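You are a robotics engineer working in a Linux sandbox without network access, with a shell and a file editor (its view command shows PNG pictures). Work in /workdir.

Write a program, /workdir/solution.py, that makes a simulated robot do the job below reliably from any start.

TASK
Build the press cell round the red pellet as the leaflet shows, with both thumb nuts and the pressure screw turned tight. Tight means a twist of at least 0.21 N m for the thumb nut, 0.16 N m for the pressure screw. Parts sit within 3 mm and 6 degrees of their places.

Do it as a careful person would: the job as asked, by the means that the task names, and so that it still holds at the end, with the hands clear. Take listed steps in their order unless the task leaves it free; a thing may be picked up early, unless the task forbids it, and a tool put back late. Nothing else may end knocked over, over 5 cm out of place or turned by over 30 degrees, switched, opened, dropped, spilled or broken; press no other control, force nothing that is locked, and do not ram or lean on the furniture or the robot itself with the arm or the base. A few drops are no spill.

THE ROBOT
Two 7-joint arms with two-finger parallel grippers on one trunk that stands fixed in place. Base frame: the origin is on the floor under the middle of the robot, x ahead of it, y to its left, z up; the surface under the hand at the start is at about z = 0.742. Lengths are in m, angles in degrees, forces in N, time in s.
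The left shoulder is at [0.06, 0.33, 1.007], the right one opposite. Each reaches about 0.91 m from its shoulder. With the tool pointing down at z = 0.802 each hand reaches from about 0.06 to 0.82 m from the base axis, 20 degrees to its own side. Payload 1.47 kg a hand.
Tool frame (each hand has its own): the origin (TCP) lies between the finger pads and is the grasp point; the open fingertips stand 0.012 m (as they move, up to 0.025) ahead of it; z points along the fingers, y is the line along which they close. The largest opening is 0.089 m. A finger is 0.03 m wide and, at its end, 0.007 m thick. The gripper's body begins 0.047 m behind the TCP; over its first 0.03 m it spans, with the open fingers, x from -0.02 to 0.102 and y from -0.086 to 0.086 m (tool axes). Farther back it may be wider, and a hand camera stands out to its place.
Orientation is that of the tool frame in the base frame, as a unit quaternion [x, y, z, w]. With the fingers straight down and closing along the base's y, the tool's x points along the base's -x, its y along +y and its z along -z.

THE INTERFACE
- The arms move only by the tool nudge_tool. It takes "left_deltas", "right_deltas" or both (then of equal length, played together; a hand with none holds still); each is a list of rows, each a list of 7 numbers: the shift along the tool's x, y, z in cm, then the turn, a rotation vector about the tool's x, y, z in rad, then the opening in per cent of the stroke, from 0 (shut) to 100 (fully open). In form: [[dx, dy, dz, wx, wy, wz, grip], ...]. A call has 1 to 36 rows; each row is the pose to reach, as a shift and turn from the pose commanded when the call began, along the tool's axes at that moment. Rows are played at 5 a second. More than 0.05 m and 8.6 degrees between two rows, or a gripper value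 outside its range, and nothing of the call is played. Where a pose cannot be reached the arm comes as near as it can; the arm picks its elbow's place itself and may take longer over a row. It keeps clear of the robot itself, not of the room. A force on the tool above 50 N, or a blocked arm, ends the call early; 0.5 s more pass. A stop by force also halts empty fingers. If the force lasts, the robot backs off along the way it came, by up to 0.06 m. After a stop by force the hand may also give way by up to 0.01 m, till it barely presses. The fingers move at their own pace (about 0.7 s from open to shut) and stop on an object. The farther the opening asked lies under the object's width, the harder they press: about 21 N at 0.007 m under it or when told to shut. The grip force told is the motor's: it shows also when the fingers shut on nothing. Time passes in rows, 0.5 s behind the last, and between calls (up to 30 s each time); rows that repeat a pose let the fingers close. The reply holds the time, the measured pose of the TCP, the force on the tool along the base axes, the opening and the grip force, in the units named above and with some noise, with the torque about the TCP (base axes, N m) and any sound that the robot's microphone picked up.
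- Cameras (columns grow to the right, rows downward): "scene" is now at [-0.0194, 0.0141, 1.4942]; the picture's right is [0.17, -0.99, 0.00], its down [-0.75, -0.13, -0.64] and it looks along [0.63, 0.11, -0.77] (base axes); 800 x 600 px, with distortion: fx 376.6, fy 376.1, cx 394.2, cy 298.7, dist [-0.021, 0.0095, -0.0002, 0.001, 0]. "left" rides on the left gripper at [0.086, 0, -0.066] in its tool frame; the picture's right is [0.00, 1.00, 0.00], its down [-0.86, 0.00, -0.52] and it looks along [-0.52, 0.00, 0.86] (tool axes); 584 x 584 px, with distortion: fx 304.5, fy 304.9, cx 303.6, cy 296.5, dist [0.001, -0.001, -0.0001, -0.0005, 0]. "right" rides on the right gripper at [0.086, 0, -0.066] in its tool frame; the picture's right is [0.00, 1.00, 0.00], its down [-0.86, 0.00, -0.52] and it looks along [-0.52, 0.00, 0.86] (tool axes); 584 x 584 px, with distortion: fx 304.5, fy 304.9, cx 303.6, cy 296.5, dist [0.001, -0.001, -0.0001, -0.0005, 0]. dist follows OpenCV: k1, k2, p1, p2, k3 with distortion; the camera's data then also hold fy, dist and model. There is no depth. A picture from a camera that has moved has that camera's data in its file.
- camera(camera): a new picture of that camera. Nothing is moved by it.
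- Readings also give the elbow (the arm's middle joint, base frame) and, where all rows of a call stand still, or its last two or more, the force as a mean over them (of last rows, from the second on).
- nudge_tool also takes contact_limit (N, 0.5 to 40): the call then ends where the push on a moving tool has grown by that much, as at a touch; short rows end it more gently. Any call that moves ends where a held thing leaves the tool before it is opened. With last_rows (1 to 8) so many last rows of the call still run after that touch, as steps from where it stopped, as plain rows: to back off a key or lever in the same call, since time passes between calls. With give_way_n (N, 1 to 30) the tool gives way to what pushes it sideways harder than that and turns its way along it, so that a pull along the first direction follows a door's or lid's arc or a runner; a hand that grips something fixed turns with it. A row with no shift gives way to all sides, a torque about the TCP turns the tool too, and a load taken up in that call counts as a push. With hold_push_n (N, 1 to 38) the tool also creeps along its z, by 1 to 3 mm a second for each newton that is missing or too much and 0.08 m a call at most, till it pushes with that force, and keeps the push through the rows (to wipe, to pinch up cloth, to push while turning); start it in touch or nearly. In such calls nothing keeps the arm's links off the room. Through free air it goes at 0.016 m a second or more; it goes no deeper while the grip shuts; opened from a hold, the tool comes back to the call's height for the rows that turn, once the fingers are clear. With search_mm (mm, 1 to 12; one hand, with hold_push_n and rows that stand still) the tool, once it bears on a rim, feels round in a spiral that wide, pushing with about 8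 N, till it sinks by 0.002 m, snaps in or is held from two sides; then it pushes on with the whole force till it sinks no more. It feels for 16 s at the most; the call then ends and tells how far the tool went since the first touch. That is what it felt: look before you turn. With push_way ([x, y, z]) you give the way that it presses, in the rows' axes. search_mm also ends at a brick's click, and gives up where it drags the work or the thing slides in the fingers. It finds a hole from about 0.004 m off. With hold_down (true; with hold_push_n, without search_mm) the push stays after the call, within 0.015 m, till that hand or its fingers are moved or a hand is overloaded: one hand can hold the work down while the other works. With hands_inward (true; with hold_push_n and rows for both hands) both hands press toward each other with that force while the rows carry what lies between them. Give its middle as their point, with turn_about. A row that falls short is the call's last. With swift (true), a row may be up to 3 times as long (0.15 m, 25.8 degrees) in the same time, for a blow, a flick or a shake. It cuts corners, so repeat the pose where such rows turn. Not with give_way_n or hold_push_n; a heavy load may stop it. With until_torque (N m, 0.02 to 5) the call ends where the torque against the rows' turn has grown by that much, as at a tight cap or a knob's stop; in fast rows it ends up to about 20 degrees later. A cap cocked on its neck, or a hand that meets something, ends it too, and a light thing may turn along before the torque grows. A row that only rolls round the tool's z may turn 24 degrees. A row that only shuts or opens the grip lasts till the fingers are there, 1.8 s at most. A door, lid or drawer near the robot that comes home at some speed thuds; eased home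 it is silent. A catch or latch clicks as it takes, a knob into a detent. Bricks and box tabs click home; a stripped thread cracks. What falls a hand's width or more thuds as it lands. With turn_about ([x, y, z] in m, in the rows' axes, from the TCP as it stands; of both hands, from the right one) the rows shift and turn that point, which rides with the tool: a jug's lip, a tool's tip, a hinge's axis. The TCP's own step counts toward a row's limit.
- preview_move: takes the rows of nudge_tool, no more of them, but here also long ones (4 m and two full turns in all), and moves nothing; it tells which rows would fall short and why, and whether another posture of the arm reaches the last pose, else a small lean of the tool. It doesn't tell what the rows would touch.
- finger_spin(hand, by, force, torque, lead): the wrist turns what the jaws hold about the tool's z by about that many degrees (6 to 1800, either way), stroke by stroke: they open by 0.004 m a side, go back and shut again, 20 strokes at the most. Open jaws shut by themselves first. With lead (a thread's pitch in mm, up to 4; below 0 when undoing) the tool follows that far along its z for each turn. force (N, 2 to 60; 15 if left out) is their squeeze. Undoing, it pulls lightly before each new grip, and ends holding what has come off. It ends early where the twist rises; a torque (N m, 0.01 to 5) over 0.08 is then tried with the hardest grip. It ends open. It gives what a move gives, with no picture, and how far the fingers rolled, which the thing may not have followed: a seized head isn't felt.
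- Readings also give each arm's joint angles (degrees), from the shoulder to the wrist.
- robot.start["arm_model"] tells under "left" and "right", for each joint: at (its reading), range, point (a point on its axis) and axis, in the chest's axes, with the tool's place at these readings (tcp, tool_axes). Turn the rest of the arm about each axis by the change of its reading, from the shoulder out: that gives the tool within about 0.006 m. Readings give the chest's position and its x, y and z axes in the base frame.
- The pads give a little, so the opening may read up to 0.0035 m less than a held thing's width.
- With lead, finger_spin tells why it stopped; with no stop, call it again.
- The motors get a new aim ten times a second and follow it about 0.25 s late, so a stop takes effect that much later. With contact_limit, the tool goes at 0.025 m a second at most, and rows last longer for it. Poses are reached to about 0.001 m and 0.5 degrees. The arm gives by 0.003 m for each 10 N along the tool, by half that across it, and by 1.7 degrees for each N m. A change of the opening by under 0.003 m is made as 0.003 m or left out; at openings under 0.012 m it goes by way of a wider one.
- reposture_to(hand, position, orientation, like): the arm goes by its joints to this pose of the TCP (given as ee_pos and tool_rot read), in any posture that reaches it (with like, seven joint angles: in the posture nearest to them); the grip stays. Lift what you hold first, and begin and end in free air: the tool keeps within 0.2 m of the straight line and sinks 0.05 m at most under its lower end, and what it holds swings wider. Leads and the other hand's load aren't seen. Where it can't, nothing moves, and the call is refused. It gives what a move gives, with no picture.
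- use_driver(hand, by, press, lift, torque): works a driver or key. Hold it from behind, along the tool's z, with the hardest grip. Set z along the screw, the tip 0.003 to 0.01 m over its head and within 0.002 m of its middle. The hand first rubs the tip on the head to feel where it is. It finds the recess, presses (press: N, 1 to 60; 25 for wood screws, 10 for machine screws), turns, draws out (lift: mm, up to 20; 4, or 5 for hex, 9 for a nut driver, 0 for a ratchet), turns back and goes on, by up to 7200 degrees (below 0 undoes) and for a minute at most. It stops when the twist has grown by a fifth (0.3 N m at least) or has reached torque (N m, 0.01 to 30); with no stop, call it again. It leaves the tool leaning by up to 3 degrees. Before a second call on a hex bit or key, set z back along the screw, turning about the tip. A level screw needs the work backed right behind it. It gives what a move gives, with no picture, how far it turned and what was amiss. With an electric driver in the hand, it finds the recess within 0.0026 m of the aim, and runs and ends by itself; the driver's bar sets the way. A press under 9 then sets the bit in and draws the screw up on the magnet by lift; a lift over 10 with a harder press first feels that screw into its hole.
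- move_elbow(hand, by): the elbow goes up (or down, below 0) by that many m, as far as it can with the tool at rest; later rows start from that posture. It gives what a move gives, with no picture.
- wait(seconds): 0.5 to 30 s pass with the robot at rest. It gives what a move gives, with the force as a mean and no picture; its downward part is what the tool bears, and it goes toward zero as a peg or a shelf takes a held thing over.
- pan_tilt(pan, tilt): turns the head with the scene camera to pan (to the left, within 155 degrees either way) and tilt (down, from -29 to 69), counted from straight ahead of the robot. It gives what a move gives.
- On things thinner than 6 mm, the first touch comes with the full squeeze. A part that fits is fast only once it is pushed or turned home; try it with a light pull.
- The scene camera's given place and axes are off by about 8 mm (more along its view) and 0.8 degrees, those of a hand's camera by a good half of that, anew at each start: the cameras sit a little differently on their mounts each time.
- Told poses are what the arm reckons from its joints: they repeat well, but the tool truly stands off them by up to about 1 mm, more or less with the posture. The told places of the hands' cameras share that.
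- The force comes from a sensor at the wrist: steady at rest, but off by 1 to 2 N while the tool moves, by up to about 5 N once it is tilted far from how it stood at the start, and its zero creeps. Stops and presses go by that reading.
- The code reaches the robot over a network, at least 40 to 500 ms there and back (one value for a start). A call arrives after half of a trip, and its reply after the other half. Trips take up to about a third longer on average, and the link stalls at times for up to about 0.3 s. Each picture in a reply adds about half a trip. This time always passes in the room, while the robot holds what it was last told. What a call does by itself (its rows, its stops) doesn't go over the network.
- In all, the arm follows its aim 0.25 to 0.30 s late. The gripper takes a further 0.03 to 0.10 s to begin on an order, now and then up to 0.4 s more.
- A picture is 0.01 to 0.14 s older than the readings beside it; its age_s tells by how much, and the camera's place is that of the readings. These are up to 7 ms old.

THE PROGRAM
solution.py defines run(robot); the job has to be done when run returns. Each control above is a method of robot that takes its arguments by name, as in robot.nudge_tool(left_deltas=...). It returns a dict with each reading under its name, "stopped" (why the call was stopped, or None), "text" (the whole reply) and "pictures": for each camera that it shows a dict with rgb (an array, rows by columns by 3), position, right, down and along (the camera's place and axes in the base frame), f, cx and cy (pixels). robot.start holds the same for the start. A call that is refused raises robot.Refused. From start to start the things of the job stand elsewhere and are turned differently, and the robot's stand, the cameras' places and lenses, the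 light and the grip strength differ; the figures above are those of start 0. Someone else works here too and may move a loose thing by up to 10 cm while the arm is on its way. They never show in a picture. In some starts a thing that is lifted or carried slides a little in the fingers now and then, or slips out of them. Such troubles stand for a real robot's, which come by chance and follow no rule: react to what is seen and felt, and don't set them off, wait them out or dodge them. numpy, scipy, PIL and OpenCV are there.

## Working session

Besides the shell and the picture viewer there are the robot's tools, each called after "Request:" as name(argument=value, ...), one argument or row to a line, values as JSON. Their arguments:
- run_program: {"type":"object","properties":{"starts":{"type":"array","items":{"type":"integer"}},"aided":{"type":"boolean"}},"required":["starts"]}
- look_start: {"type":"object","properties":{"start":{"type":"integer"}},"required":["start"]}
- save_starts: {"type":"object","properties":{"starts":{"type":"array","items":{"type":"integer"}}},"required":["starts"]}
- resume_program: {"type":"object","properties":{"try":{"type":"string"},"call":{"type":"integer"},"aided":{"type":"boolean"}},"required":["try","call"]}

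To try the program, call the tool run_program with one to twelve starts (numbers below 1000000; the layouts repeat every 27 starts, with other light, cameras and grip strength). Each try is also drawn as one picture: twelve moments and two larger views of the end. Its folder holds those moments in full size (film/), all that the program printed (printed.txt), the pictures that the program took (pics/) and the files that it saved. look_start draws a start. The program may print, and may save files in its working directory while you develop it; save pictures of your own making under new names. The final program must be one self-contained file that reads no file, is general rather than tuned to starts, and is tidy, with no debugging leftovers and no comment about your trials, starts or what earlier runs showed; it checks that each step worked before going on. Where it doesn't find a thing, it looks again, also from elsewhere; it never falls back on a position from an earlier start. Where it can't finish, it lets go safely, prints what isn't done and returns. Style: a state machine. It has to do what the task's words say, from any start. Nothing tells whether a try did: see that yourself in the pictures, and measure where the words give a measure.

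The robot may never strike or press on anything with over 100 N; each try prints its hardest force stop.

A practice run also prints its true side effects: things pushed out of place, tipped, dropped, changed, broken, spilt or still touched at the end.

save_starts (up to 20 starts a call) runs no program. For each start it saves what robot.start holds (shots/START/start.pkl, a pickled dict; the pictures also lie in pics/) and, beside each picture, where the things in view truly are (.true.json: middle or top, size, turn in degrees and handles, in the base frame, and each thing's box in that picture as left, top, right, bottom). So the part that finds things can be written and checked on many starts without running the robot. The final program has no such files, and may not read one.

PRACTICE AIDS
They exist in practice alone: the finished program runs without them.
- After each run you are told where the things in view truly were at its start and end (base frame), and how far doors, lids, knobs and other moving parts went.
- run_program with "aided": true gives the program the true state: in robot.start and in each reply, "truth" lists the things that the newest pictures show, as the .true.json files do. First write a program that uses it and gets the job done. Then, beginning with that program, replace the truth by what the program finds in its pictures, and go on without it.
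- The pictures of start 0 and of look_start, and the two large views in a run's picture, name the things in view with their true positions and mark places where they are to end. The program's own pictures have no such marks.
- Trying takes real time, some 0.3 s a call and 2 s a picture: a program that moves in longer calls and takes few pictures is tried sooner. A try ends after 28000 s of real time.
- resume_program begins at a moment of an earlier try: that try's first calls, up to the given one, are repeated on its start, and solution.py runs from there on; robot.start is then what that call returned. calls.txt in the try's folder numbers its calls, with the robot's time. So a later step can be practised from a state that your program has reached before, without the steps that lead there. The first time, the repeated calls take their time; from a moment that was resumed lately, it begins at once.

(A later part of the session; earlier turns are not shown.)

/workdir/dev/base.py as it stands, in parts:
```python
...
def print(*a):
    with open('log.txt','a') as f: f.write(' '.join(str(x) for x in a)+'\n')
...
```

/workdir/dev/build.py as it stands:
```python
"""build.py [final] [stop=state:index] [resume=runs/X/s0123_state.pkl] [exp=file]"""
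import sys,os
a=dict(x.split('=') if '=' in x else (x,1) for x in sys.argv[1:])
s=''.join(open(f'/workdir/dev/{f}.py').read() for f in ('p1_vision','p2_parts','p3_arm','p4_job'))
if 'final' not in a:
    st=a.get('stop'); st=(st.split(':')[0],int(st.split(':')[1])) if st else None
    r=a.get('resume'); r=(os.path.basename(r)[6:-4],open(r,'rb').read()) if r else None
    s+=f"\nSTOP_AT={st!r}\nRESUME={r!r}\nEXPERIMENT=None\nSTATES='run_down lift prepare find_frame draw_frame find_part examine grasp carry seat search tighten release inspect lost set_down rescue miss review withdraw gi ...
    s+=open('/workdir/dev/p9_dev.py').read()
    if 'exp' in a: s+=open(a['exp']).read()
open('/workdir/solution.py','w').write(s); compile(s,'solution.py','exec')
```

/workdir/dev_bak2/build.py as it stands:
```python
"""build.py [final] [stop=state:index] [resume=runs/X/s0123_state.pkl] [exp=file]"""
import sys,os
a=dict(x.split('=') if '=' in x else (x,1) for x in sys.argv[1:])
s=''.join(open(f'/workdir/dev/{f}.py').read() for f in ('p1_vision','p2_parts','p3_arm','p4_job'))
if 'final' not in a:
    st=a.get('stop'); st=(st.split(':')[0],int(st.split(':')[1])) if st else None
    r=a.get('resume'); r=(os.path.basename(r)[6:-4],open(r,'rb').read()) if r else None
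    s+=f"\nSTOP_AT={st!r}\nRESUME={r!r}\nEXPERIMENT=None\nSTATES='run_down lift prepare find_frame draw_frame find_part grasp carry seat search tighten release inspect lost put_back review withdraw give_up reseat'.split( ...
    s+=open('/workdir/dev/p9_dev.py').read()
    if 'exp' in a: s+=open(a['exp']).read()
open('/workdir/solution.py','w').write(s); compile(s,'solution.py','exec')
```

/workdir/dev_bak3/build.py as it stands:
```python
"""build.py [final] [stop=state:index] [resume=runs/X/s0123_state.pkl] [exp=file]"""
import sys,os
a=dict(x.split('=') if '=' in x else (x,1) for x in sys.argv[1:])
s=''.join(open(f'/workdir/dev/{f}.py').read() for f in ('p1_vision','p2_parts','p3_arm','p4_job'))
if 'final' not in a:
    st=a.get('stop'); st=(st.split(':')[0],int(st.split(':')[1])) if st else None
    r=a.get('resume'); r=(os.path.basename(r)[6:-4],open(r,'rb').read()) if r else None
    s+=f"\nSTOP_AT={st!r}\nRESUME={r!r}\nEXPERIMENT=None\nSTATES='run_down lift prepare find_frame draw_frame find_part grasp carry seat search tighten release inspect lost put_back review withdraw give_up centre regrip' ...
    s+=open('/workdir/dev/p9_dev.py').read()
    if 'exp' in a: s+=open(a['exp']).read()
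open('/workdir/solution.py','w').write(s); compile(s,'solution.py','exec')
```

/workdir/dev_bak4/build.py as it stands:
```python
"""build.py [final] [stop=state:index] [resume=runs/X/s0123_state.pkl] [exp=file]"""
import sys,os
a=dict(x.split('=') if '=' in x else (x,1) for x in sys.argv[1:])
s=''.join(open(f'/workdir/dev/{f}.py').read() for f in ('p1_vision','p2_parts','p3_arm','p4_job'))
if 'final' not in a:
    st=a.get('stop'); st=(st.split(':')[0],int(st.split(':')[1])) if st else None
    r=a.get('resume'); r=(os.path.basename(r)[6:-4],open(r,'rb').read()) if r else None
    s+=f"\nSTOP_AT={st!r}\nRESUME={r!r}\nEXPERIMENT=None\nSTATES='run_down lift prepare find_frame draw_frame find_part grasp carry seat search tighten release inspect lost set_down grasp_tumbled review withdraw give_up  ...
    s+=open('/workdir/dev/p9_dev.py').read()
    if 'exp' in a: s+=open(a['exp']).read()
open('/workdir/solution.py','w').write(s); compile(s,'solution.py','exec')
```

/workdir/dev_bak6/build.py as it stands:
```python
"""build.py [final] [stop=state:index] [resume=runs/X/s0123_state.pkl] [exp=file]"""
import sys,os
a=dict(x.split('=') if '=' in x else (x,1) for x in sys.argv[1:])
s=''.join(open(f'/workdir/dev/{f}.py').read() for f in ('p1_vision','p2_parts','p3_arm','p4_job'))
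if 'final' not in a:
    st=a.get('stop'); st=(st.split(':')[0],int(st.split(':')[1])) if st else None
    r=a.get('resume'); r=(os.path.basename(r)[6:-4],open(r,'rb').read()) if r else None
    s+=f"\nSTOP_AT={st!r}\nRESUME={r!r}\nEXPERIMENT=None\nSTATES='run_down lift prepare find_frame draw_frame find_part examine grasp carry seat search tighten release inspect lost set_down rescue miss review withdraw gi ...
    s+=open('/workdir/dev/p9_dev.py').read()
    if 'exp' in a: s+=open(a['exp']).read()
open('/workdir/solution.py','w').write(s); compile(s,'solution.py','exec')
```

```bash
cd /workdir; python3 dev/build.py final; python3 - <<'E'
import ast,re,collections
s=open('solution.py').read(); t=ast.parse(s)
names=collections.Counter(re.findall(r'[A-Za-z_][A-Za-z_0-9]*',s))
defs=set()
for n in ast.walk(t):
    if isinstance(n,(ast.FunctionDef,ast.ClassDef)): defs.add(n.name)
    if isinstance(n,ast.Name) and isinstance(n.ctx,ast.Store): defs.add(n.id)
    if isinstance(n,ast.Attribute) and isinstance(n.ctx,ast.Store): defs.add(n.attr)
    if isinstance(n,ast.alias): defs.add(n.asname or n.name)
print('once:',[d for d in defs if names[d]==1])
for f in ast.walk(t):
    if isinstance(f,ast.FunctionDef):
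        st={n.id for n in ast.walk(f) if isinstance(n,ast.Name) and isinstance(n.ctx,ast.Store)}|{a.arg for a in f.args.args}
        ld={n.id for n in ast.walk(f) if isinstance(n,ast.Name) and isinstance(n.ctx,ast.Load)}
        u=st-ld-{'_','self'}
        if u: print(f.name,u)
print(len(s.split('\n')),max(map(len,s.split('\n'))))
E
grep -nE "open\(|print\(|truth|pickle|start [0-9]|trial|earlier run|DEV" solution.py; grep -n "#" solution.py | cut -c1-150
```

```text
once: ['__matmul__']
1556 119
1541:            print("Not done:", fault)
1544:        print("Stopped:", failure)
1545:        print("Not done:", ", ".join(step.kind.name for step in self.todo))
24:# ------------------------------------------------------------------ geometry
163:# ------------------------------------------------------- the hand and its camera
169:# Straight edges of one finger's outline (mm, from its pad with the jaws open),
170:# each with the number of points that are measured on it.
371:# --------------------------------------------------------------- measuring things
376:    score: float  # how well the picture's edges follow the outline, up to 1
377:    share: float  # how much of the outline is in view
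423:# ------------------------------------------------------------------- the parts
425:# Colours as (log R/G, log B/G, log G) against the bench mat, each with its tolerance.
440:    face: tuple  # inner radius, radius and height of the upper face that bears the tint
441:    span: float  # the width that the jaws take
442:    grip: float  # where the fingertips go, over the underside
443:    rest: float = 3.7  # the underside's height over the bench, as it lies ready
444:    merit: float = 0.25  # how well a picture must match to show it
445:    clarity: float = 0.45  # the same, for its outline alone, when it has tumbled
446:    below: tuple = ()  # further tubes, which only show when it has tumbled
454:        self.girth, self.waist = 2 * radius, foot + 0.6 * (top - foot)  # where it is taken when it has tumbled
499:PEG = Shape([(0, 0, 7, -7, 0)], [(0, 6.8, 0)], [(0, 7, -7)])  # what a washer lies ready on
505:TWINS = {ANVIL: WASHER, PLUNGER: NUT, UPPER_INSULATOR: SCREW}  # alike in colour and girth
508:# --------------------------------------------------------------- finding things
685:    handicap = np.clip(300 * (standing.score - 0.4), 25, 70)  # a slight tilt always fits a little better than none
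737:# -------------------------------------------------------------------- the arms
781:    HAND = (0.076, 0.247)  # how far the TCP lies outward of and under the wrist
791:        self.load = None  # the width of what the jaws hold
948:# --------------------------------------------------------------------- the job
954:    side: str  # the tray that it comes from
955:    guide: Kind  # the part that it goes into or over
956:    entry: float  # where it first meets its guide
957:    stop: float  # where the hand sets it down
958:    seat: float  # where it ends
959:    x: float = 0.0  # its place along the frame
966:        self.inside = self.stop + min(6.5 * MM, 0.45 * (self.entry - self.stop))  # a touch under this is past the rim
987:# Where a part that meets the rim of its guide is tried next: x and y in mm, yaw in degrees.
994:LEAST_PITCH, MOST_PITCH = -24, 60  # beyond these the camera or the wrist comes too near the bench
1009:        self.side = "left"  # the arm at work
1012:        self.fitted = []  # (step, its pose on the frame)
1013:        self.loose = []  # (kind, pose) as last seen
1014:        self.pegs = []  # places that washers were taken from
1015:        self.rims = []  # places on the tray's rim near the wanted part
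1016:        self.decoys = []  # (kind, place) of what only looks like a part
1017:        self.vacant = []  # flat places that parts were taken from
1018:        self.snags = []  # poses of the tool at which it failed to take the wanted part
1019:        self.upset = False  # whether parts may have tumbled
1020:        self.leads = []  # places where the wanted part may lie
1021:        self.part = None  # where that part lies, or lay
1022:        self.held = None  # its pose in the tool's axes
1023:        self.sight = np.zeros(3)  # how far from that pose the camera showed it before it was lifted
1024:        self.aim = None  # the point of the bench under its place, from its being carried there until it is inspected
1025:        self.slack = []  # threaded parts whose twist stayed too low
1038:            except Exception as failure:  # whatever went wrong, the hands have to let go safely
1041:    # ---- what is known
1125:    # ---- getting ready
1184:    # ---- fetching a part
1194:        return [pose for pose in poses  # far back and off the mat, it is one of the leaflet's drawings
1282:        if kind is PELLET and tilt > 45:  # so small a part only reaches down to the floor from the pads' corner
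1296:        rot = turn(UP * wrapped(skew, 180)) @ self.part.rot  # the pads square it as they close
1383:    # ---- fitting it
1535:    # ---- the end
```

```bash
cd /workdir && wc -l solution.py && md5sum solution.py && python3 -c "import ast;ast.parse(open('solution.py').read())" && grep -n "open(\|pickle\|truth\|imwrite" solution.py | head
```

```text
1555 solution.py
0106885b56f511744c681484218de678  solution.py
```

Request:
run_program(
  starts=[200,201,202,203,204,205,206,207,208,209,210,211],
)

```text
start 200: the program ran to its end; ended at 1190 s after 515 calls; force stops 0; side effects: none; picture: runs/042_start200/film.png
truly, at the start (base frame, m): press cell frame middle [0.672, 0.032, 0.809], turned 156.0 degrees; white insulator middle [0.636, 0.247, 0.753], turned -87.0 degrees; steel anvil middle [0.695, 0.312, 0.759], turned -87.0 degrees; beige sleeve middle [0.64, 0.185, 0.763], turned -87.0 degrees; blue jacket middle [0.757, 0.315, 0.758], turned -87.0 degrees; red pellet middle [0.698, 0.25, 0.751], turned -87.0 degrees; brass plunger middle [0.763, 0.191, 0.761], turned -87.0 degrees; black insulator middle [0.633, 0.308, 0.753], turned -87.0 degrees; blue bridge middle [0.752, -0.223, 0.755], turned -89.0 degrees; thick washer middle [0.689, -0.162, 0.755], turned -89.0 degrees; thick washer middle [0.69, -0.224, 0.755], turned -89.0 degrees; thumb nut middle [0.631, -0.162, 0.753], turned 91.0 degrees; thumb nut middle [0.632, -0.224, 0.753], turned 91.0 degrees; pressure screw middle [0.691, -0.286, 0.771], turned 91.0 degrees; grey piston tray middle [0.698, 0.25, 0.75], turned -87.0 degrees; towel middle [0.625, 0.582, 0.759], its own corners [[0.586, 0.51, 0.743], [0.549, 0.605, 0.743], [0.596, 0.728, 0.743],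 [0.759, 0.551, 0.743]], 34% lying open
truly, at the end (base frame, m): press cell frame middle [0.496, 0.02, 0.809], turned -168.0 degrees; white insulator middle [0.496, 0.021, 0.761], turned -124.0 degrees; beige sleeve middle [0.496, 0.021, 0.792], turned -120.0 degrees; blue jacket middle [0.496, 0.02, 0.791], turned -121.0 degrees; black insulator middle [0.496, 0.021, 0.832], turned -120.0 degrees; blue bridge middle [0.497, 0.021, 0.857], turned 13.0 degrees; thumb nut middle [0.428, 0.005, 0.871], turned 45.0 degrees; thumb nut middle [0.564, 0.035, 0.871], turned 104.0 degrees; pressure screw middle [0.497, 0.021, 0.865], turned 132.0 degrees; towel middle [0.625, 0.582, 0.759], its own corners [[0.586, 0.51, 0.743], [0.549, 0.605, 0.743], [0.596, 0.728, 0.743], [0.759, 0.551, 0.743]], 34% lying open; grey piston tray middle [0.698, 0.25, 0.75], turned -87.0 degrees; white clamp tray middle [0.692, -0.224, 0.753], turned -89.0 degrees; blue lab t-shirt middle [0.536, -0.771, 0.781], its own corners (two of the hem, then the upper outer ends) [[0.672, -0.815, 0.742], [0.535, -0.789, 0.741], [0.622, -0.694, 0.743], [0.605, -0.85, 0.741]], the middle of its top edge [0.396, -0.762, 0.749], 13% lying open

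start 201: the program ran to its end; ended at 1264 s after 557 calls; force stops 0; side effects: none; picture: runs/042_start201/film.png
truly, at the start (base frame, m): press cell frame middle [0.619, 0.014, 0.809], turned 1.0 degrees; white insulator middle [0.583, 0.265, 0.753], turned -91.0 degrees; steel anvil middle [0.645, 0.326, 0.759], turned -91.0 degrees; beige sleeve middle [0.582, 0.203, 0.763], turned -91.0 degrees; blue jacket middle [0.707, 0.326, 0.758], turned -91.0 degrees; red pellet middle [0.645, 0.264, 0.751], turned -91.0 degrees; brass plunger middle [0.706, 0.202, 0.761], turned -91.0 degrees; black insulator middle [0.583, 0.327, 0.753], turned -91.0 degrees; blue bridge middle [0.711, -0.214, 0.755], turned -89.0 degrees; thick washer middle [0.648, -0.153, 0.755], turned -89.0 degrees; thick washer middle [0.649, -0.215, 0.755], turned -89.0 degrees; thumb nut middle [0.59, -0.155, 0.753], turned 91.0 degrees; thumb nut middle [0.591, -0.217, 0.753], turned 91.0 degrees; pressure screw middle [0.65, -0.277, 0.771], turned 91.0 degrees; grey piston tray middle [0.645, 0.264, 0.75], turned -91.0 degrees; white clamp tray middle [0.651, -0.215, 0.753], turned -89.0 degrees
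truly, at the end (base frame, m): press cell frame middle [0.498, 0.009, 0.809], turned 4.0 degrees; white insulator middle [0.498, 0.009, 0.761], turned -132.0 degrees; beige sleeve middle [0.499, 0.009, 0.792], turned -120.0 degrees; blue jacket middle [0.498, 0.008, 0.791], turned -133.0 degrees; black insulator middle [0.499, 0.009, 0.832], turned -132.0 degrees; blue bridge middle [0.498, 0.008, 0.857], turned 4.0 degrees; thumb nut middle [0.568, 0.014, 0.871], turned 40.0 degrees; thumb nut middle [0.429, 0.004, 0.871], turned 111.0 degrees; pressure screw middle [0.498, 0.008, 0.865], turned 125.0 degrees; towel middle [0.575, 0.582, 0.759], its own corners [[0.536, 0.51, 0.743], [0.499, 0.605, 0.743], [0.546, 0.728, 0.743], [0.709, 0.551, 0.743]], 34% lying open; grey piston tray middle [0.645, 0.264, 0.75], turned -91.0 degrees; white clamp tray middle [0.651, -0.215, 0.753], turned -89.0 degrees; blue lab t-shirt middle [0.486, -0.771, 0.781], its own corners (two of the hem, then the upper outer ends) [[0.622, -0.815, 0.742], [0.485, -0.789, 0.741], [0.572, -0.694, 0.743], [0.555, -0.85, 0.741]], the middle of its top edge [0.346, -0.762, 0.749], 13% lying open

start 202: the program ran to its end; ended at 1292 s after 527 calls; force stops 0; side effects: none; picture: runs/042_start202/film.png
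truly, at the start (base frame, m): press cell frame middle [0.588, 0.159, 0.809], turned 52.0 degrees; white insulator middle [0.569, 0.397, 0.753], turned -91.0 degrees; steel anvil middle [0.632, 0.458, 0.759], turned -91.0 degrees; beige sleeve middle [0.568, 0.335, 0.763], turned -91.0 degrees; blue jacket middle [0.694, 0.457, 0.758], turned -91.0 degrees; red pellet middle [0.631, 0.396, 0.751], turned -91.0 degrees; brass plunger middle [0.692, 0.333, 0.761], turned -91.0 degrees; black insulator middle [0.57, 0.459, 0.753], turned -91.0 degrees; blue bridge middle [0.705, -0.07, 0.755], turned -90.0 degrees; thick washer middle [0.643, -0.008, 0.755], turned -90.0 degrees; thick washer middle [0.643, -0.07, 0.755], turned -90.0 degrees; thumb nut middle [0.585, -0.008, 0.753], turned 90.0 degrees; thumb nut middle [0.585, -0.07, 0.753], turned 90.0 degrees; pressure screw middle [0.643, -0.132, 0.771], turned 90.0 degrees; blue lab t-shirt middle [0.486, -0.621, 0.781], its own corners (two of the hem, then the upper outer ends) [[0.622, -0.665, 0.742], [0.485, -0.639, 0.741], [0.572, -0.544, 0.743], [0.555, -0.7, 0.741]], the middle of its top edge [0.346, -0.612, 0.749], 13% lying open; grey piston tray middle [0.631, 0.396, 0.75], turned -91.0 degrees
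truly, at the end (base frame, m): press cell frame middle [0.471, 0.066, 0.809], turned 54.0 degrees; white insulator middle [0.471, 0.066, 0.761], turned -170.0 degrees; beige sleeve middle [0.471, 0.065, 0.792], turned -169.0 degrees; blue jacket middle [0.471, 0.065, 0.791], turned -179.0 degrees; black insulator middle [0.471, 0.065, 0.832], turned -138.0 degrees; blue bridge middle [0.47, 0.065, 0.857], turned -125.0 degrees; thick washer middle [0.43, 0.009, 0.862], turned -149.0 degrees; thick washer middle [0.511, 0.122, 0.862], turned -110.0 degrees; thumb nut middle [0.43, 0.009, 0.871], turned 110.0 degrees; thumb nut middle [0.511, 0.123, 0.871], turned 47.0 degrees; pressure screw middle [0.47, 0.065, 0.865], turned 69.0 degrees; blue lab t-shirt middle [0.486, -0.621, 0.781], its own corners (two of the hem, then the upper outer ends) [[0.622, -0.665, 0.742], [0.485, -0.639, 0.741], [0.572, -0.544, 0.743], [0.555, -0.7, 0.741]], the middle of its top edge [0.346, -0.612, 0.749], 13% lying open; grey piston tray middle [0.631, 0.396, 0.75], turned -91.0 degrees; towel middle [0.575, 0.732, 0.759], its own corners [[0.536, 0.66, 0.743], [0.499, 0.755, 0.743], [0.546, 0.878, 0.743], [0.709, 0.701, 0.743]], 34% lying open

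start 203: the program ran to its end; ended at 1279 s after 543 calls; force stops 0; side effects: none; picture: runs/042_start203/film.png
truly, at the start (base frame, m): press cell frame middle [0.585, 0.065, 0.809], turned -163.0 degrees; white insulator middle [0.589, 0.308, 0.753], turned -86.0 degrees; steel anvil middle [0.647, 0.374, 0.759], turned -86.0 degrees; beige sleeve middle [0.593, 0.247, 0.763], turned -86.0 degrees; blue jacket middle [0.709, 0.378, 0.758], turned -86.0 degrees; red pellet middle [0.651, 0.312, 0.751], turned -86.0 degrees; brass plunger middle [0.716, 0.255, 0.761], turned -86.0 degrees; black insulator middle [0.585, 0.37, 0.753], turned -86.0 degrees; blue bridge middle [0.704, -0.161, 0.755], turned -84.0 degrees; thick washer middle [0.635, -0.107, 0.755], turned -84.0 degrees; thick washer middle [0.642, -0.168, 0.755], turned -84.0 degrees; thumb nut middle [0.578, -0.113, 0.753], turned 96.0 degrees; thumb nut middle [0.585, -0.175, 0.753], turned 96.0 degrees; pressure screw middle [0.649, -0.23, 0.771], turned 96.0 degrees; white clamp tray middle [0.644, -0.168, 0.753], turned -84.0 degrees; grey piston tray middle [0.651, 0.312, 0.75], turned -86.0 degrees
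truly, at the end (base frame, m): press cell frame middle [0.494, 0.033, 0.809], turned -156.0 degrees; white insulator middle [0.494, 0.034, 0.761], turned -111.0 degrees; beige sleeve middle [0.493, 0.033, 0.792], turned -109.0 degrees; blue jacket middle [0.493, 0.034, 0.791], turned -113.0 degrees; black insulator middle [0.493, 0.033, 0.832], turned -125.0 degrees; blue bridge middle [0.494, 0.033, 0.857], turned -156.0 degrees; thick washer middle [0.429, 0.005, 0.862], turned -136.0 degrees; thumb nut middle [0.43, 0.005, 0.871], turned 117.0 degrees; thumb nut middle [0.557, 0.062, 0.871], turned 38.0 degrees; pressure screw middle [0.494, 0.033, 0.865], turned 134.0 degrees; towel middle [0.575, 0.632, 0.759], its own corners [[0.536, 0.56, 0.743], [0.499, 0.655, 0.743], [0.546, 0.778, 0.743], [0.709, 0.601, 0.743]], 34% lying open; grey piston tray middle [0.651, 0.312, 0.75], turned -86.0 degrees; blue lab t-shirt middle [0.486, -0.721, 0.781], its own corners (two of the hem, then the upper outer ends) [[0.622, -0.765, 0.742], [0.485, -0.739, 0.741], [0.572, -0.644, 0.743], [0.555, -0.8, 0.741]], the middle of its top edge [0.346, -0.712, 0.749], 13% lying open; white clamp tray middle [0.645, -0.168, 0.753], turned -84.0 degrees

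start 204: the program ran to its end; ended at 1506 s after 570 calls; force stops 0; side effects: none; picture: runs/042_start204/film.png
truly, at the start (base frame, m): press cell frame middle [0.615, 0.164, 0.809], turned 176.0 degrees; white insulator middle [0.583, 0.405, 0.753], turned -90.0 degrees; steel anvil middle [0.645, 0.467, 0.759], turned -90.0 degrees; beige sleeve middle [0.583, 0.343, 0.763], turned -90.0 degrees; blue jacket middle [0.707, 0.467, 0.758], turned -90.0 degrees; red pellet middle [0.645, 0.405, 0.751], turned -90.0 degrees; brass plunger middle [0.707, 0.343, 0.761], turned -90.0 degrees; black insulator middle [0.583, 0.467, 0.753], turned -90.0 degrees; blue bridge middle [0.697, -0.069, 0.755], turned -93.0 degrees; thick washer middle [0.638, -0.004, 0.755], turned -93.0 degrees; thick washer middle [0.635, -0.065, 0.755], turned -93.0 degrees; thumb nut middle [0.58, 0.0, 0.753], turned 87.0 degrees; thumb nut middle [0.577, -0.062, 0.753], turned 87.0 degrees; pressure screw middle [0.632, -0.127, 0.771], turned 87.0 degrees; white clamp tray middle [0.637, -0.066, 0.753], turned -93.0 degrees; grey piston tray middle [0.645, 0.405, 0.75], turned -90.0 degrees
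truly, at the end (base frame, m): press cell frame middle [0.474, 0.066, 0.809], turned -130.0 degrees; white insulator middle [0.474, 0.066, 0.761], turned -89.0 degrees; beige sleeve middle [0.474, 0.066, 0.792], turned -87.0 degrees; blue jacket middle [0.473, 0.067, 0.791], turned -92.0 degrees; black insulator middle [0.473, 0.066, 0.832], turned -128.0 degrees; blue bridge middle [0.475, 0.067, 0.857], turned -130.0 degrees; thick washer middle [0.519, 0.12, 0.862], turned -151.0 degrees; thick washer middle [0.43, 0.012, 0.862], turned -115.0 degrees; thumb nut middle [0.519, 0.12, 0.871], turned 112.0 degrees; thumb nut middle [0.429, 0.012, 0.871], turned 45.0 degrees; pressure screw middle [0.475, 0.067, 0.865], turned 65.0 degrees; blue lab t-shirt middle [0.485, -0.621, 0.781], its own corners (two of the hem, then the upper outer ends) [[0.621, -0.665, 0.742], [0.485, -0.639, 0.741], [0.571, -0.544, 0.743], [0.555, -0.7, 0.741]], the middle of its top edge [0.345, -0.612, 0.749], 13% lying open; grey piston tray middle [0.645, 0.405, 0.75], turned -90.0 degrees; towel middle [0.575, 0.732, 0.759], its own corners [[0.536, 0.659, 0.743], [0.499, 0.755, 0.743], [0.546, 0.878, 0.743], [0.709, 0.701, 0.743]], 34% lying open

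start 205: the program ran to its end; ended at 1260 s after 514 calls; force stops 0; side effects: none; picture: runs/042_start205/film.png
truly, at the start (base frame, m): press cell frame middle [0.563, 0.047, 0.809], turned 31.0 degrees; white insulator middle [0.588, 0.3, 0.753], turned -92.0 degrees; steel anvil middle [0.652, 0.359, 0.759], turned -92.0 degrees; beige sleeve middle [0.585, 0.238, 0.763], turned -92.0 degrees; blue jacket middle [0.714, 0.356, 0.758], turned -92.0 degrees; red pellet middle [0.65, 0.297, 0.751], turned -92.0 degrees; brass plunger middle [0.709, 0.233, 0.761], turned -92.0 degrees; black insulator middle [0.59, 0.362, 0.753], turned -92.0 degrees; blue bridge middle [0.705, -0.165, 0.755], turned -88.0 degrees; thick washer middle [0.64, -0.105, 0.755], turned -88.0 degrees; thick washer middle [0.643, -0.167, 0.755], turned -88.0 degrees; thumb nut middle [0.583, -0.108, 0.753], turned 92.0 degrees; thumb nut middle [0.585, -0.17, 0.753], turned 92.0 degrees; pressure screw middle [0.646, -0.229, 0.771], turned 92.0 degrees; white clamp tray middle [0.645, -0.167, 0.753], turned -88.0 degrees; grey piston tray middle [0.65, 0.297, 0.75], turned -92.0 degrees
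truly, at the end (base frame, m): press cell frame middle [0.494, 0.028, 0.809], turned 21.0 degrees; white insulator middle [0.494, 0.027, 0.761], turned -116.0 degrees; beige sleeve middle [0.494, 0.027, 0.792], turned -110.0 degrees; blue jacket middle [0.494, 0.027, 0.791], turned -117.0 degrees; black insulator middle [0.494, 0.028, 0.832], turned -131.0 degrees; blue bridge middle [0.494, 0.027, 0.857], turned -159.0 degrees; thick washer middle [0.429, 0.003, 0.862], turned -115.0 degrees; thumb nut middle [0.429, 0.003, 0.871], turned 113.0 degrees; thumb nut middle [0.559, 0.053, 0.871], turned 43.0 degrees; pressure screw middle [0.494, 0.027, 0.865], turned 122.0 degrees; towel middle [0.575, 0.632, 0.759], its own corners [[0.536, 0.56, 0.743], [0.499, 0.655, 0.743], [0.546, 0.778, 0.743], [0.709, 0.601, 0.743]], 34% lying open; grey piston tray middle [0.65, 0.297, 0.75], turned -92.0 degrees; blue lab t-shirt middle [0.486, -0.721, 0.781], its own corners (two of the hem, then the upper outer ends) [[0.622, -0.765, 0.742], [0.485, -0.739, 0.741], [0.572, -0.644, 0.743], [0.555, -0.8, 0.741]], the middle of its top edge [0.346, -0.712, 0.749], 13% lying open; white clamp tray middle [0.645, -0.167, 0.753], turned -88.0 degrees

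start 206: the program ran to its end; ended at 1291 s after 529 calls; force stops 0; side effects: none; picture: runs/042_start206/film.png
truly, at the start (base frame, m): press cell frame middle [0.621, -0.083, 0.809], turned -163.0 degrees; white insulator middle [0.576, 0.208, 0.753], turned -92.0 degrees; steel anvil middle [0.64, 0.268, 0.759], turned -92.0 degrees; beige sleeve middle [0.574, 0.146, 0.763], turned -92.0 degrees; blue jacket middle [0.702, 0.266, 0.758], turned -92.0 degrees; red pellet middle [0.638, 0.206, 0.751], turned -92.0 degrees; brass plunger middle [0.698, 0.142, 0.761], turned -92.0 degrees; black insulator middle [0.578, 0.27, 0.753], turned -92.0 degrees; blue bridge middle [0.702, -0.29, 0.755], turned -96.0 degrees; thick washer middle [0.646, -0.222, 0.755], turned -96.0 degrees; thick washer middle [0.64, -0.284, 0.755], turned -96.0 degrees; thumb nut middle [0.588, -0.217, 0.753], turned 84.0 degrees; thumb nut middle [0.582, -0.278, 0.753], turned 84.0 degrees; pressure screw middle [0.634, -0.346, 0.771], turned 84.0 degrees; grey piston tray middle [0.638, 0.206, 0.75], turned -92.0 degrees; white clamp tray middle [0.642, -0.284, 0.753], turned -96.0 degrees
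truly, at the end (base frame, m): press cell frame middle [0.485, -0.042, 0.809], turned 148.0 degrees; white insulator middle [0.485, -0.042, 0.761], turned -72.0 degrees; beige sleeve middle [0.485, -0.043, 0.792], turned -56.0 degrees; blue jacket middle [0.486, -0.043, 0.791], turned -74.0 degrees; black insulator middle [0.485, -0.042, 0.832], turned -162.0 degrees; blue bridge middle [0.486, -0.042, 0.857], turned -32.0 degrees; thick washer middle [0.425, -0.005, 0.862], turned -114.0 degrees; thick washer middle [0.544, -0.078, 0.862], turned -28.0 degrees; thumb nut middle [0.545, -0.079, 0.871], turned 28.0 degrees; thumb nut middle [0.426, -0.005, 0.871], turned 111.0 degrees; pressure screw middle [0.486, -0.042, 0.865], turned 130.0 degrees; towel middle [0.575, 0.532, 0.759], its own corners [[0.536, 0.46, 0.743], [0.499, 0.555, 0.743], [0.546, 0.678, 0.743], [0.709, 0.501, 0.743]], 34% lying open; white clamp tray middle [0.642, -0.284, 0.753], turned -96.0 degrees; grey piston tray middle [0.638, 0.206, 0.75], turned -92.0 degrees; blue lab t-shirt middle [0.486, -0.821, 0.781], its own corners (two of the hem, then the upper outer ends) [[0.622, -0.865, 0.742], [0.485, -0.839, 0.741], [0.572, -0.744, 0.743], [0.555, -0.9, 0.741]], the middle of its top edge [0.346, -0.812, 0.749], 13% lying open

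start 207: the program ran to its end; ended at 1371 s after 547 calls; force stops 0; side effects: none; picture: runs/042_start207/film.png
truly, at the start (base frame, m): press cell frame middle [0.615, 0.156, 0.809], turned 33.0 degrees; white insulator middle [0.57, 0.369, 0.753], turned -88.0 degrees; steel anvil middle [0.63, 0.433, 0.759], turned -88.0 degrees; beige sleeve middle [0.572, 0.307, 0.763], turned -88.0 degrees; blue jacket middle [0.692, 0.435, 0.758], turned -88.0 degrees; red pellet middle [0.632, 0.371, 0.751], turned -88.0 degrees; brass plunger middle [0.696, 0.311, 0.761], turned -88.0 degrees; black insulator middle [0.568, 0.431, 0.753], turned -88.0 degrees; blue bridge middle [0.705, -0.12, 0.755], turned -90.0 degrees; thick washer middle [0.643, -0.058, 0.755], turned -90.0 degrees; thick washer middle [0.643, -0.12, 0.755], turned -90.0 degrees; thumb nut middle [0.585, -0.058, 0.753], turned 90.0 degrees; thumb nut middle [0.585, -0.12, 0.753], turned 90.0 degrees; pressure screw middle [0.643, -0.182, 0.771], turned 90.0 degrees; blue lab t-shirt middle [0.485, -0.671, 0.781], its own corners (two of the hem, then the upper outer ends) [[0.621, -0.715, 0.742], [0.485, -0.689, 0.741], [0.571, -0.594, 0.743], [0.555, -0.75, 0.741]], the middle of its top edge [0.345, -0.662, 0.749], 13% lying open; grey piston tray middle [0.632, 0.371, 0.75], turned -88.0 degrees
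truly, at the end (base frame, m): press cell frame middle [0.478, 0.065, 0.809], turned 48.0 degrees; white insulator middle [0.478, 0.064, 0.761], turned -89.0 degrees; beige sleeve middle [0.479, 0.065, 0.792], turned -86.0 degrees; blue jacket middle [0.478, 0.065, 0.791], turned -123.0 degrees; black insulator middle [0.479, 0.065, 0.832], turned 150.0 degrees; blue bridge middle [0.479, 0.065, 0.857], turned -132.0 degrees; thick washer middle [0.432, 0.012, 0.862], turned -113.0 degrees; thumb nut middle [0.431, 0.013, 0.871], turned 112.0 degrees; thumb nut middle [0.525, 0.117, 0.871], turned 45.0 degrees; pressure screw middle [0.479, 0.065, 0.865], turned 121.0 degrees; grey piston tray middle [0.632, 0.371, 0.75], turned -88.0 degrees; blue lab t-shirt middle [0.485, -0.671, 0.781], its own corners (two of the hem, then the upper outer ends) [[0.621, -0.715, 0.742], [0.485, -0.689, 0.741], [0.571, -0.594, 0.743], [0.555, -0.75, 0.741]], the middle of its top edge [0.345, -0.662, 0.749], 13% lying open; towel middle [0.575, 0.682, 0.759], its own corners [[0.536, 0.609, 0.743], [0.499, 0.705, 0.743], [0.546, 0.828, 0.743], [0.709, 0.651, 0.743]], 34% lying open; white clamp tray middle [0.645, -0.12, 0.753], turned -90.0 degrees

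start 208: the program ran to its end; ended at 1948 s after 1055 calls; force stops 0; side effects: none; picture: runs/042_start208/film.png
truly, at the start (base frame, m): press cell frame middle [0.618, 0.108, 0.809], turned -16.0 degrees; white insulator middle [0.578, 0.297, 0.753], turned -86.0 degrees; steel anvil middle [0.636, 0.363, 0.759], turned -86.0 degrees; beige sleeve middle [0.582, 0.235, 0.763], turned -86.0 degrees; blue jacket middle [0.698, 0.367, 0.758], turned -86.0 degrees; red pellet middle [0.64, 0.301, 0.751], turned -86.0 degrees; brass plunger middle [0.706, 0.243, 0.761], turned -86.0 degrees; black insulator middle [0.574, 0.358, 0.753], turned -86.0 degrees; blue bridge middle [0.696, -0.179, 0.755], turned -95.0 degrees; thick washer middle [0.64, -0.112, 0.755], turned -95.0 degrees; thick washer middle [0.634, -0.174, 0.755], turned -95.0 degrees; thumb nut middle [0.582, -0.107, 0.753], turned 85.0 degrees; thumb nut middle [0.577, -0.168, 0.753], turned 85.0 degrees; pressure screw middle [0.629, -0.235, 0.771], turned 85.0 degrees; white clamp tray middle [0.636, -0.174, 0.753], turned -95.0 degrees; grey piston tray middle [0.64, 0.301, 0.75], turned -86.0 degrees
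truly, at the end (base frame, m): press cell frame middle [0.487, 0.052, 0.809], turned 36.0 degrees; white insulator middle [0.487, 0.052, 0.761], turned -101.0 degrees; beige sleeve middle [0.487, 0.052, 0.792], turned -89.0 degrees; blue jacket middle [0.487, 0.052, 0.791], turned -103.0 degrees; black insulator middle [0.487, 0.052, 0.832], turned -123.0 degrees; blue bridge middle [0.696, -0.179, 0.755], turned -95.0 degrees; thick washer middle [0.64, -0.112, 0.755], turned -95.0 degrees; thick washer middle [0.634, -0.174, 0.755], turned -95.0 degrees; thumb nut middle [0.582, -0.107, 0.753], turned 85.0 degrees; thumb nut middle [0.577, -0.168, 0.753], turned 85.0 degrees; pressure screw middle [0.629, -0.235, 0.771], turned 85.0 degrees; grey piston tray middle [0.64, 0.301, 0.75], turned -86.0 degrees; towel middle [0.575, 0.632, 0.759], its own corners [[0.536, 0.56, 0.743], [0.499, 0.655, 0.743], [0.546, 0.778, 0.743], [0.709, 0.601, 0.743]], 34% lying open; blue lab t-shirt middle [0.486, -0.721, 0.781], its own corners (two of the hem, then the upper outer ends) [[0.622, -0.765, 0.742], [0.485, -0.739, 0.741], [0.572, -0.644, 0.743], [0.555, -0.8, 0.741]], the middle of its top edge [0.346, -0.712, 0.749], 13% lying open; white clamp tray middle [0.636, -0.174, 0.753], turned -95.0 degrees
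  return _methods._mean(a, axis=axis, dtype=dtype,
  ret = um.true_divide(
Stopped: no progress in 'find_part'
Not done: blue bridge, washer, washer, thumb nut, thumb nut, pressure screw

start 209: the program ran to its end; ended at 1374 s after 531 calls; force stops 0; side effects: none; picture: runs/042_start209/film.png
truly, at the start (base frame, m): press cell frame middle [0.637, 0.076, 0.809], turned 142.0 degrees; white insulator middle [0.623, 0.313, 0.753], turned -95.0 degrees; steel anvil middle [0.691, 0.369, 0.759], turned -95.0 degrees; beige sleeve middle [0.617, 0.251, 0.763], turned -95.0 degrees; blue jacket middle [0.752, 0.363, 0.758], turned -95.0 degrees; red pellet middle [0.685, 0.307, 0.751], turned -95.0 degrees; brass plunger middle [0.741, 0.24, 0.761], turned -95.0 degrees; black insulator middle [0.629, 0.375, 0.753], turned -95.0 degrees; blue bridge middle [0.752, -0.154, 0.755], turned -85.0 degrees; thick washer middle [0.684, -0.098, 0.755], turned -85.0 degrees; thick washer middle [0.69, -0.16, 0.755], turned -85.0 degrees; thumb nut middle [0.627, -0.104, 0.753], turned 95.0 degrees; thumb nut middle [0.632, -0.165, 0.753], turned 95.0 degrees; pressure screw middle [0.696, -0.222, 0.771], turned 95.0 degrees; blue lab t-shirt middle [0.535, -0.721, 0.781], its own corners (two of the hem, then the upper outer ends) [[0.671, -0.765, 0.742], [0.535, -0.739, 0.741], [0.621, -0.644, 0.743], [0.605, -0.8, 0.741]], the middle of its top edge [0.395, -0.712, 0.749], 13% lying open; grey piston tray middle [0.685, 0.307, 0.75], turned -95.0 degrees
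truly, at the end (base frame, m): press cell frame middle [0.491, 0.043, 0.809], turned -152.0 degrees; white insulator middle [0.491, 0.043, 0.761], turned -110.0 degrees; beige sleeve middle [0.492, 0.044, 0.792], turned -108.0 degrees; blue jacket middle [0.492, 0.043, 0.791], turned -116.0 degrees; black insulator middle [0.491, 0.043, 0.832], turned -134.0 degrees; blue bridge middle [0.491, 0.043, 0.857], turned -152.0 degrees; thumb nut middle [0.429, 0.01, 0.871], turned 48.0 degrees; thumb nut middle [0.553, 0.076, 0.871], turned 107.0 degrees; pressure screw middle [0.491, 0.043, 0.865], turned 134.0 degrees; towel middle [0.625, 0.632, 0.759], its own corners [[0.586, 0.559, 0.743], [0.549, 0.655, 0.743], [0.596, 0.778, 0.743], [0.759, 0.601, 0.743]], 34% lying open; grey piston tray middle [0.685, 0.307, 0.75], turned -95.0 degrees; blue lab t-shirt middle [0.535, -0.721, 0.781], its own corners (two of the hem, then the upper outer ends) [[0.671, -0.765, 0.742], [0.535, -0.739, 0.741], [0.621, -0.644, 0.743], [0.605, -0.8, 0.741]], the middle of its top edge [0.395, -0.712, 0.749], 13% lying open; white clamp tray middle [0.692, -0.16, 0.753], turned -85.0 degrees

start 210: the program ran to its end; ended at 1231 s after 539 calls; force stops 0; side effects: none; picture: runs/042_start210/film.png
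truly, at the start (base frame, m): press cell frame middle [0.602, 0.103, 0.809], turned 34.0 degrees; white insulator middle [0.569, 0.305, 0.753], turned -88.0 degrees; steel anvil middle [0.628, 0.37, 0.759], turned -88.0 degrees; beige sleeve middle [0.571, 0.243, 0.763], turned -88.0 degrees; blue jacket middle [0.69, 0.372, 0.758], turned -88.0 degrees; red pellet middle [0.631, 0.308, 0.751], turned -88.0 degrees; brass plunger middle [0.695, 0.248, 0.761], turned -88.0 degrees; black insulator middle [0.566, 0.367, 0.753], turned -88.0 degrees; blue bridge middle [0.698, -0.176, 0.755], turned -85.0 degrees; thick washer middle [0.631, -0.12, 0.755], turned -85.0 degrees; thick washer middle [0.637, -0.182, 0.755], turned -85.0 degrees; thumb nut middle [0.573, -0.125, 0.753], turned 95.0 degrees; thumb nut middle [0.579, -0.187, 0.753], turned 95.0 degrees; pressure screw middle [0.642, -0.243, 0.771], turned 95.0 degrees; blue lab t-shirt middle [0.485, -0.721, 0.781], its own corners (two of the hem, then the upper outer ends) [[0.621, -0.765, 0.742], [0.485, -0.739, 0.741], [0.571, -0.644, 0.743], [0.555, -0.8, 0.741]], the middle of its top edge [0.345, -0.712, 0.749], 13% lying open; grey piston tray middle [0.631, 0.308, 0.75], turned -88.0 degrees
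truly, at the end (base frame, m): press cell frame middle [0.487, 0.048, 0.809], turned 36.0 degrees; white insulator middle [0.488, 0.048, 0.761], turned -101.0 degrees; beige sleeve middle [0.488, 0.048, 0.792], turned -92.0 degrees; blue jacket middle [0.487, 0.048, 0.791], turned -104.0 degrees; black insulator middle [0.487, 0.049, 0.832], turned -125.0 degrees; blue bridge middle [0.488, 0.048, 0.857], turned -144.0 degrees; thumb nut middle [0.43, 0.008, 0.871], turned 112.0 degrees; thumb nut middle [0.544, 0.089, 0.871], turned 44.0 degrees; pressure screw middle [0.488, 0.048, 0.865], turned 138.0 degrees; grey piston tray middle [0.63, 0.308, 0.75], turned -88.0 degrees; towel middle [0.575, 0.632, 0.759], its own corners [[0.536, 0.559, 0.743], [0.499, 0.655, 0.743], [0.546, 0.778, 0.743], [0.709, 0.601, 0.743]], 34% lying open; blue lab t-shirt middle [0.485, -0.721, 0.781], its own corners (two of the hem, then the upper outer ends) [[0.621, -0.765, 0.742], [0.485, -0.739, 0.741], [0.571, -0.644, 0.743], [0.555, -0.8, 0.741]], the middle of its top edge [0.345, -0.712, 0.749], 13% lying open; white clamp tray middle [0.639, -0.181, 0.753], turned -85.0 degrees

start 211: the program ran to its end; ended at 1298 s after 516 calls; force stops 0; side effects: none; picture: runs/042_start211/film.png
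truly, at the start (base frame, m): press cell frame middle [0.589, -0.055, 0.809], turned 163.0 degrees; white insulator middle [0.584, 0.199, 0.753], turned -91.0 degrees; steel anvil middle [0.647, 0.26, 0.759], turned -91.0 degrees; beige sleeve middle [0.583, 0.137, 0.763], turned -91.0 degrees; blue jacket middle [0.709, 0.259, 0.758], turned -91.0 degrees; red pellet middle [0.646, 0.198, 0.751], turned -91.0 degrees; brass plunger middle [0.707, 0.135, 0.761], turned -91.0 degrees; black insulator middle [0.585, 0.261, 0.753], turned -91.0 degrees; blue bridge middle [0.716, -0.26, 0.755], turned -89.0 degrees; thick washer middle [0.653, -0.199, 0.755], turned -89.0 degrees; thick washer middle [0.654, -0.261, 0.755], turned -89.0 degrees; thumb nut middle [0.595, -0.2, 0.753], turned 91.0 degrees; thumb nut middle [0.596, -0.262, 0.753], turned 91.0 degrees; pressure screw middle [0.655, -0.323, 0.771], turned 91.0 degrees; white clamp tray middle [0.656, -0.261, 0.753], turned -89.0 degrees; towel middle [0.575, 0.532, 0.759], its own corners [[0.536, 0.46, 0.743], [0.499, 0.555, 0.743], [0.546, 0.678, 0.743], [0.709, 0.501, 0.743]], 34% lying open
truly, at the end (base frame, m): press cell frame middle [0.59, -0.055, 0.809], turned 164.0 degrees; white insulator middle [0.59, -0.054, 0.761], turned -152.0 degrees; beige sleeve middle [0.591, -0.054, 0.792], turned -133.0 degrees; blue jacket middle [0.591, -0.054, 0.791], turned -153.0 degrees; black insulator middle [0.59, -0.055, 0.832], turned -146.0 degrees; blue bridge middle [0.59, -0.054, 0.857], turned -16.0 degrees; thick washer middle [0.657, -0.074, 0.862], turned -129.0 degrees; thumb nut middle [0.657, -0.074, 0.871], turned 77.0 degrees; thumb nut middle [0.523, -0.035, 0.871], turned 37.0 degrees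; pressure screw middle [0.59, -0.054, 0.865], turned 147.0 degrees; towel middle [0.575, 0.532, 0.759], its own corners [[0.536, 0.46, 0.743], [0.499, 0.555, 0.743], [0.546, 0.678, 0.743], [0.709, 0.501, 0.743]], 34% lying open; white clamp tray middle [0.656, -0.261, 0.753], turned -89.0 degrees; grey piston tray middle [0.646, 0.198, 0.75], turned -91.0 degrees; blue lab t-shirt middle [0.486, -0.821, 0.781], its own corners (two of the hem, then the upper outer ends) [[0.622, -0.865, 0.742], [0.485, -0.839, 0.741], [0.572, -0.744, 0.743], [0.555, -0.9, 0.741]], the middle of its top edge [0.346, -0.812, 0.749], 13% lying open
```

View /workdir/runs/042_start208/film.png

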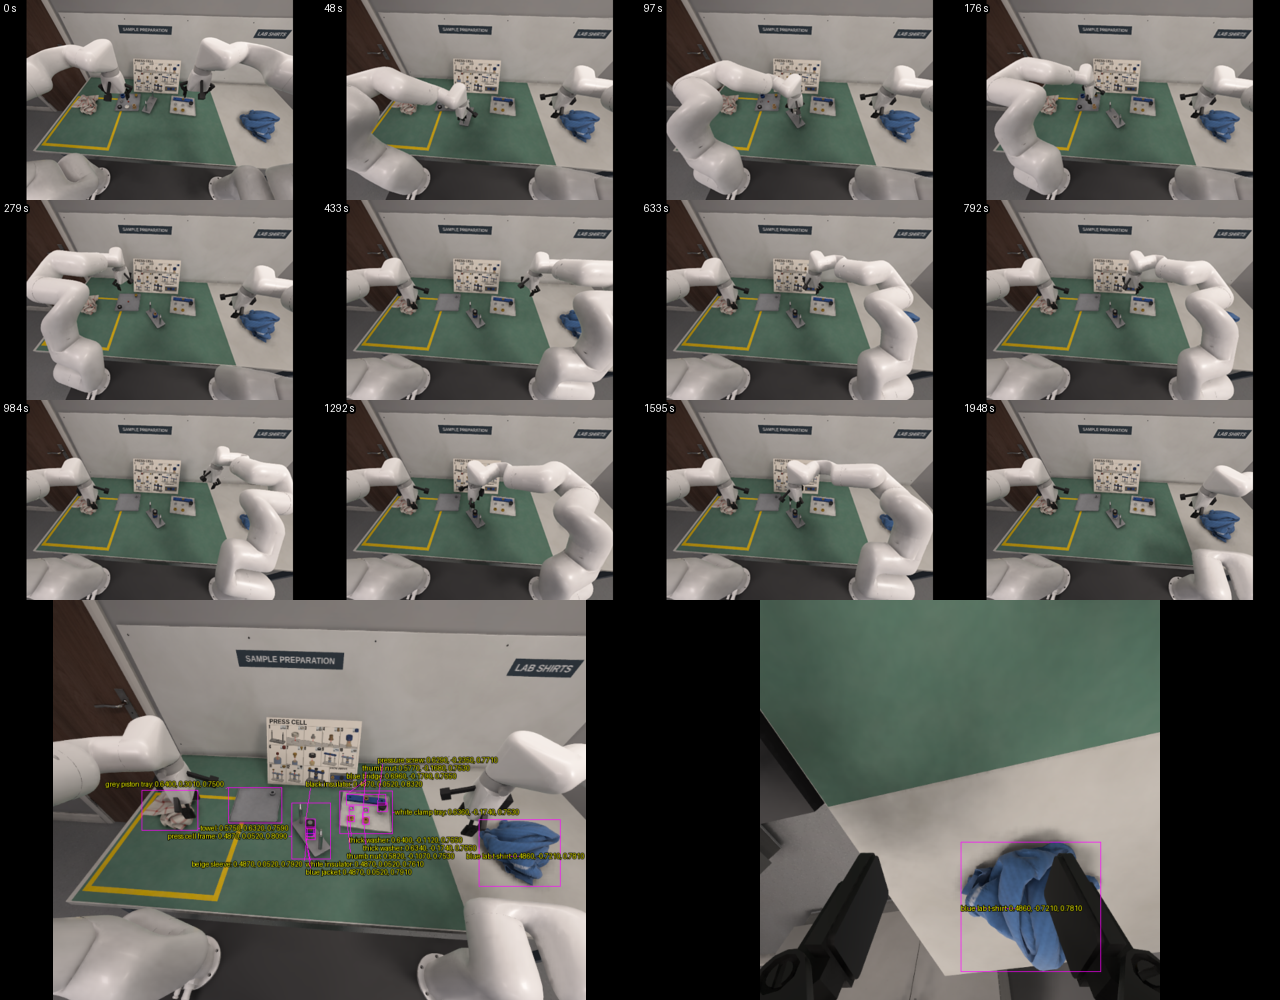

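```bash
cd /workdir && wc -l runs/042_start208/calls.txt && cut -c1-110 runs/042_start208/calls.txt | sed -n '250,330p'; ls runs/042_start208/pics | wc -l
```

```text
1055 runs/042_start208/calls.txt
250 386.0 s nudge_tool
251 386.8 s nudge_tool
252 388.2 s nudge_tool
253 388.3 s camera
254 389.9 s nudge_tool
255 391.5 s nudge_tool
256 395.9 s nudge_tool
257 396.0 s camera
258 401.0 s nudge_tool
259 401.1 s camera
260 403.9 s nudge_tool
261 404.0 s camera
262 405.2 s nudge_tool
263 408.4 s nudge_tool
264 409.2 s nudge_tool
265 410.2 s nudge_tool
266 411.6 s nudge_tool
267 412.6 s nudge_tool
268 415.4 s nudge_tool
269 415.5 s camera
270 418.4 s nudge_tool
271 418.4 s camera
272 419.6 s nudge_tool
273 423.1 s nudge_tool
274 426.5 s nudge_tool
275 426.5 s camera
276 429.3 s nudge_tool
277 429.4 s camera
278 433.0 s nudge_tool
279 433.1 s camera
280 436.3 s nudge_tool
281 436.3 s camera
282 439.8 s nudge_tool
283 439.8 s camera
284 443.1 s nudge_tool
285 443.2 s camera
286 448.1 s nudge_tool
287 448.1 s camera
288 452.3 s nudge_tool
289 452.4 s camera
290 454.1 s nudge_tool
291 458.5 s nudge_tool
292 458.6 s camera
293 462.5 s nudge_tool
294 463.3 s nudge_tool
295 463.4 s camera
296 470.7 s nudge_tool
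297 470.8 s camera
298 473.6 s nudge_tool
299 473.7 s camera
300 477.2 s nudge_tool
301 477.3 s camera
302 479.8 s nudge_tool
303 479.9 s camera
304 483.3 s nudge_tool
305 483.4 s camera
306 486.4 s nudge_tool
307 486.5 s camera
308 490.4 s nudge_tool
309 490.5 s camera
310 493.7 s nudge_tool
311 493.7 s camera
312 498.4 s nudge_tool
313 499.1 s nudge_tool
314 499.2 s camera
315 503.4 s nudge_tool
316 503.5 s camera
317 508.0 s nudge_tool
318 508.1 s camera
319 511.6 s nudge_tool
320 511.6 s camera
321 519.0 s nudge_tool
322 519.1 s camera
323 522.0 s nudge_tool
324 522.1 s camera
325 525.8 s nudge_tool
326 525.8 s camera
327 528.5 s nudge_tool
328 528.6 s camera
329 532.3 s nudge_tool
330 532.4 s camera
878
```

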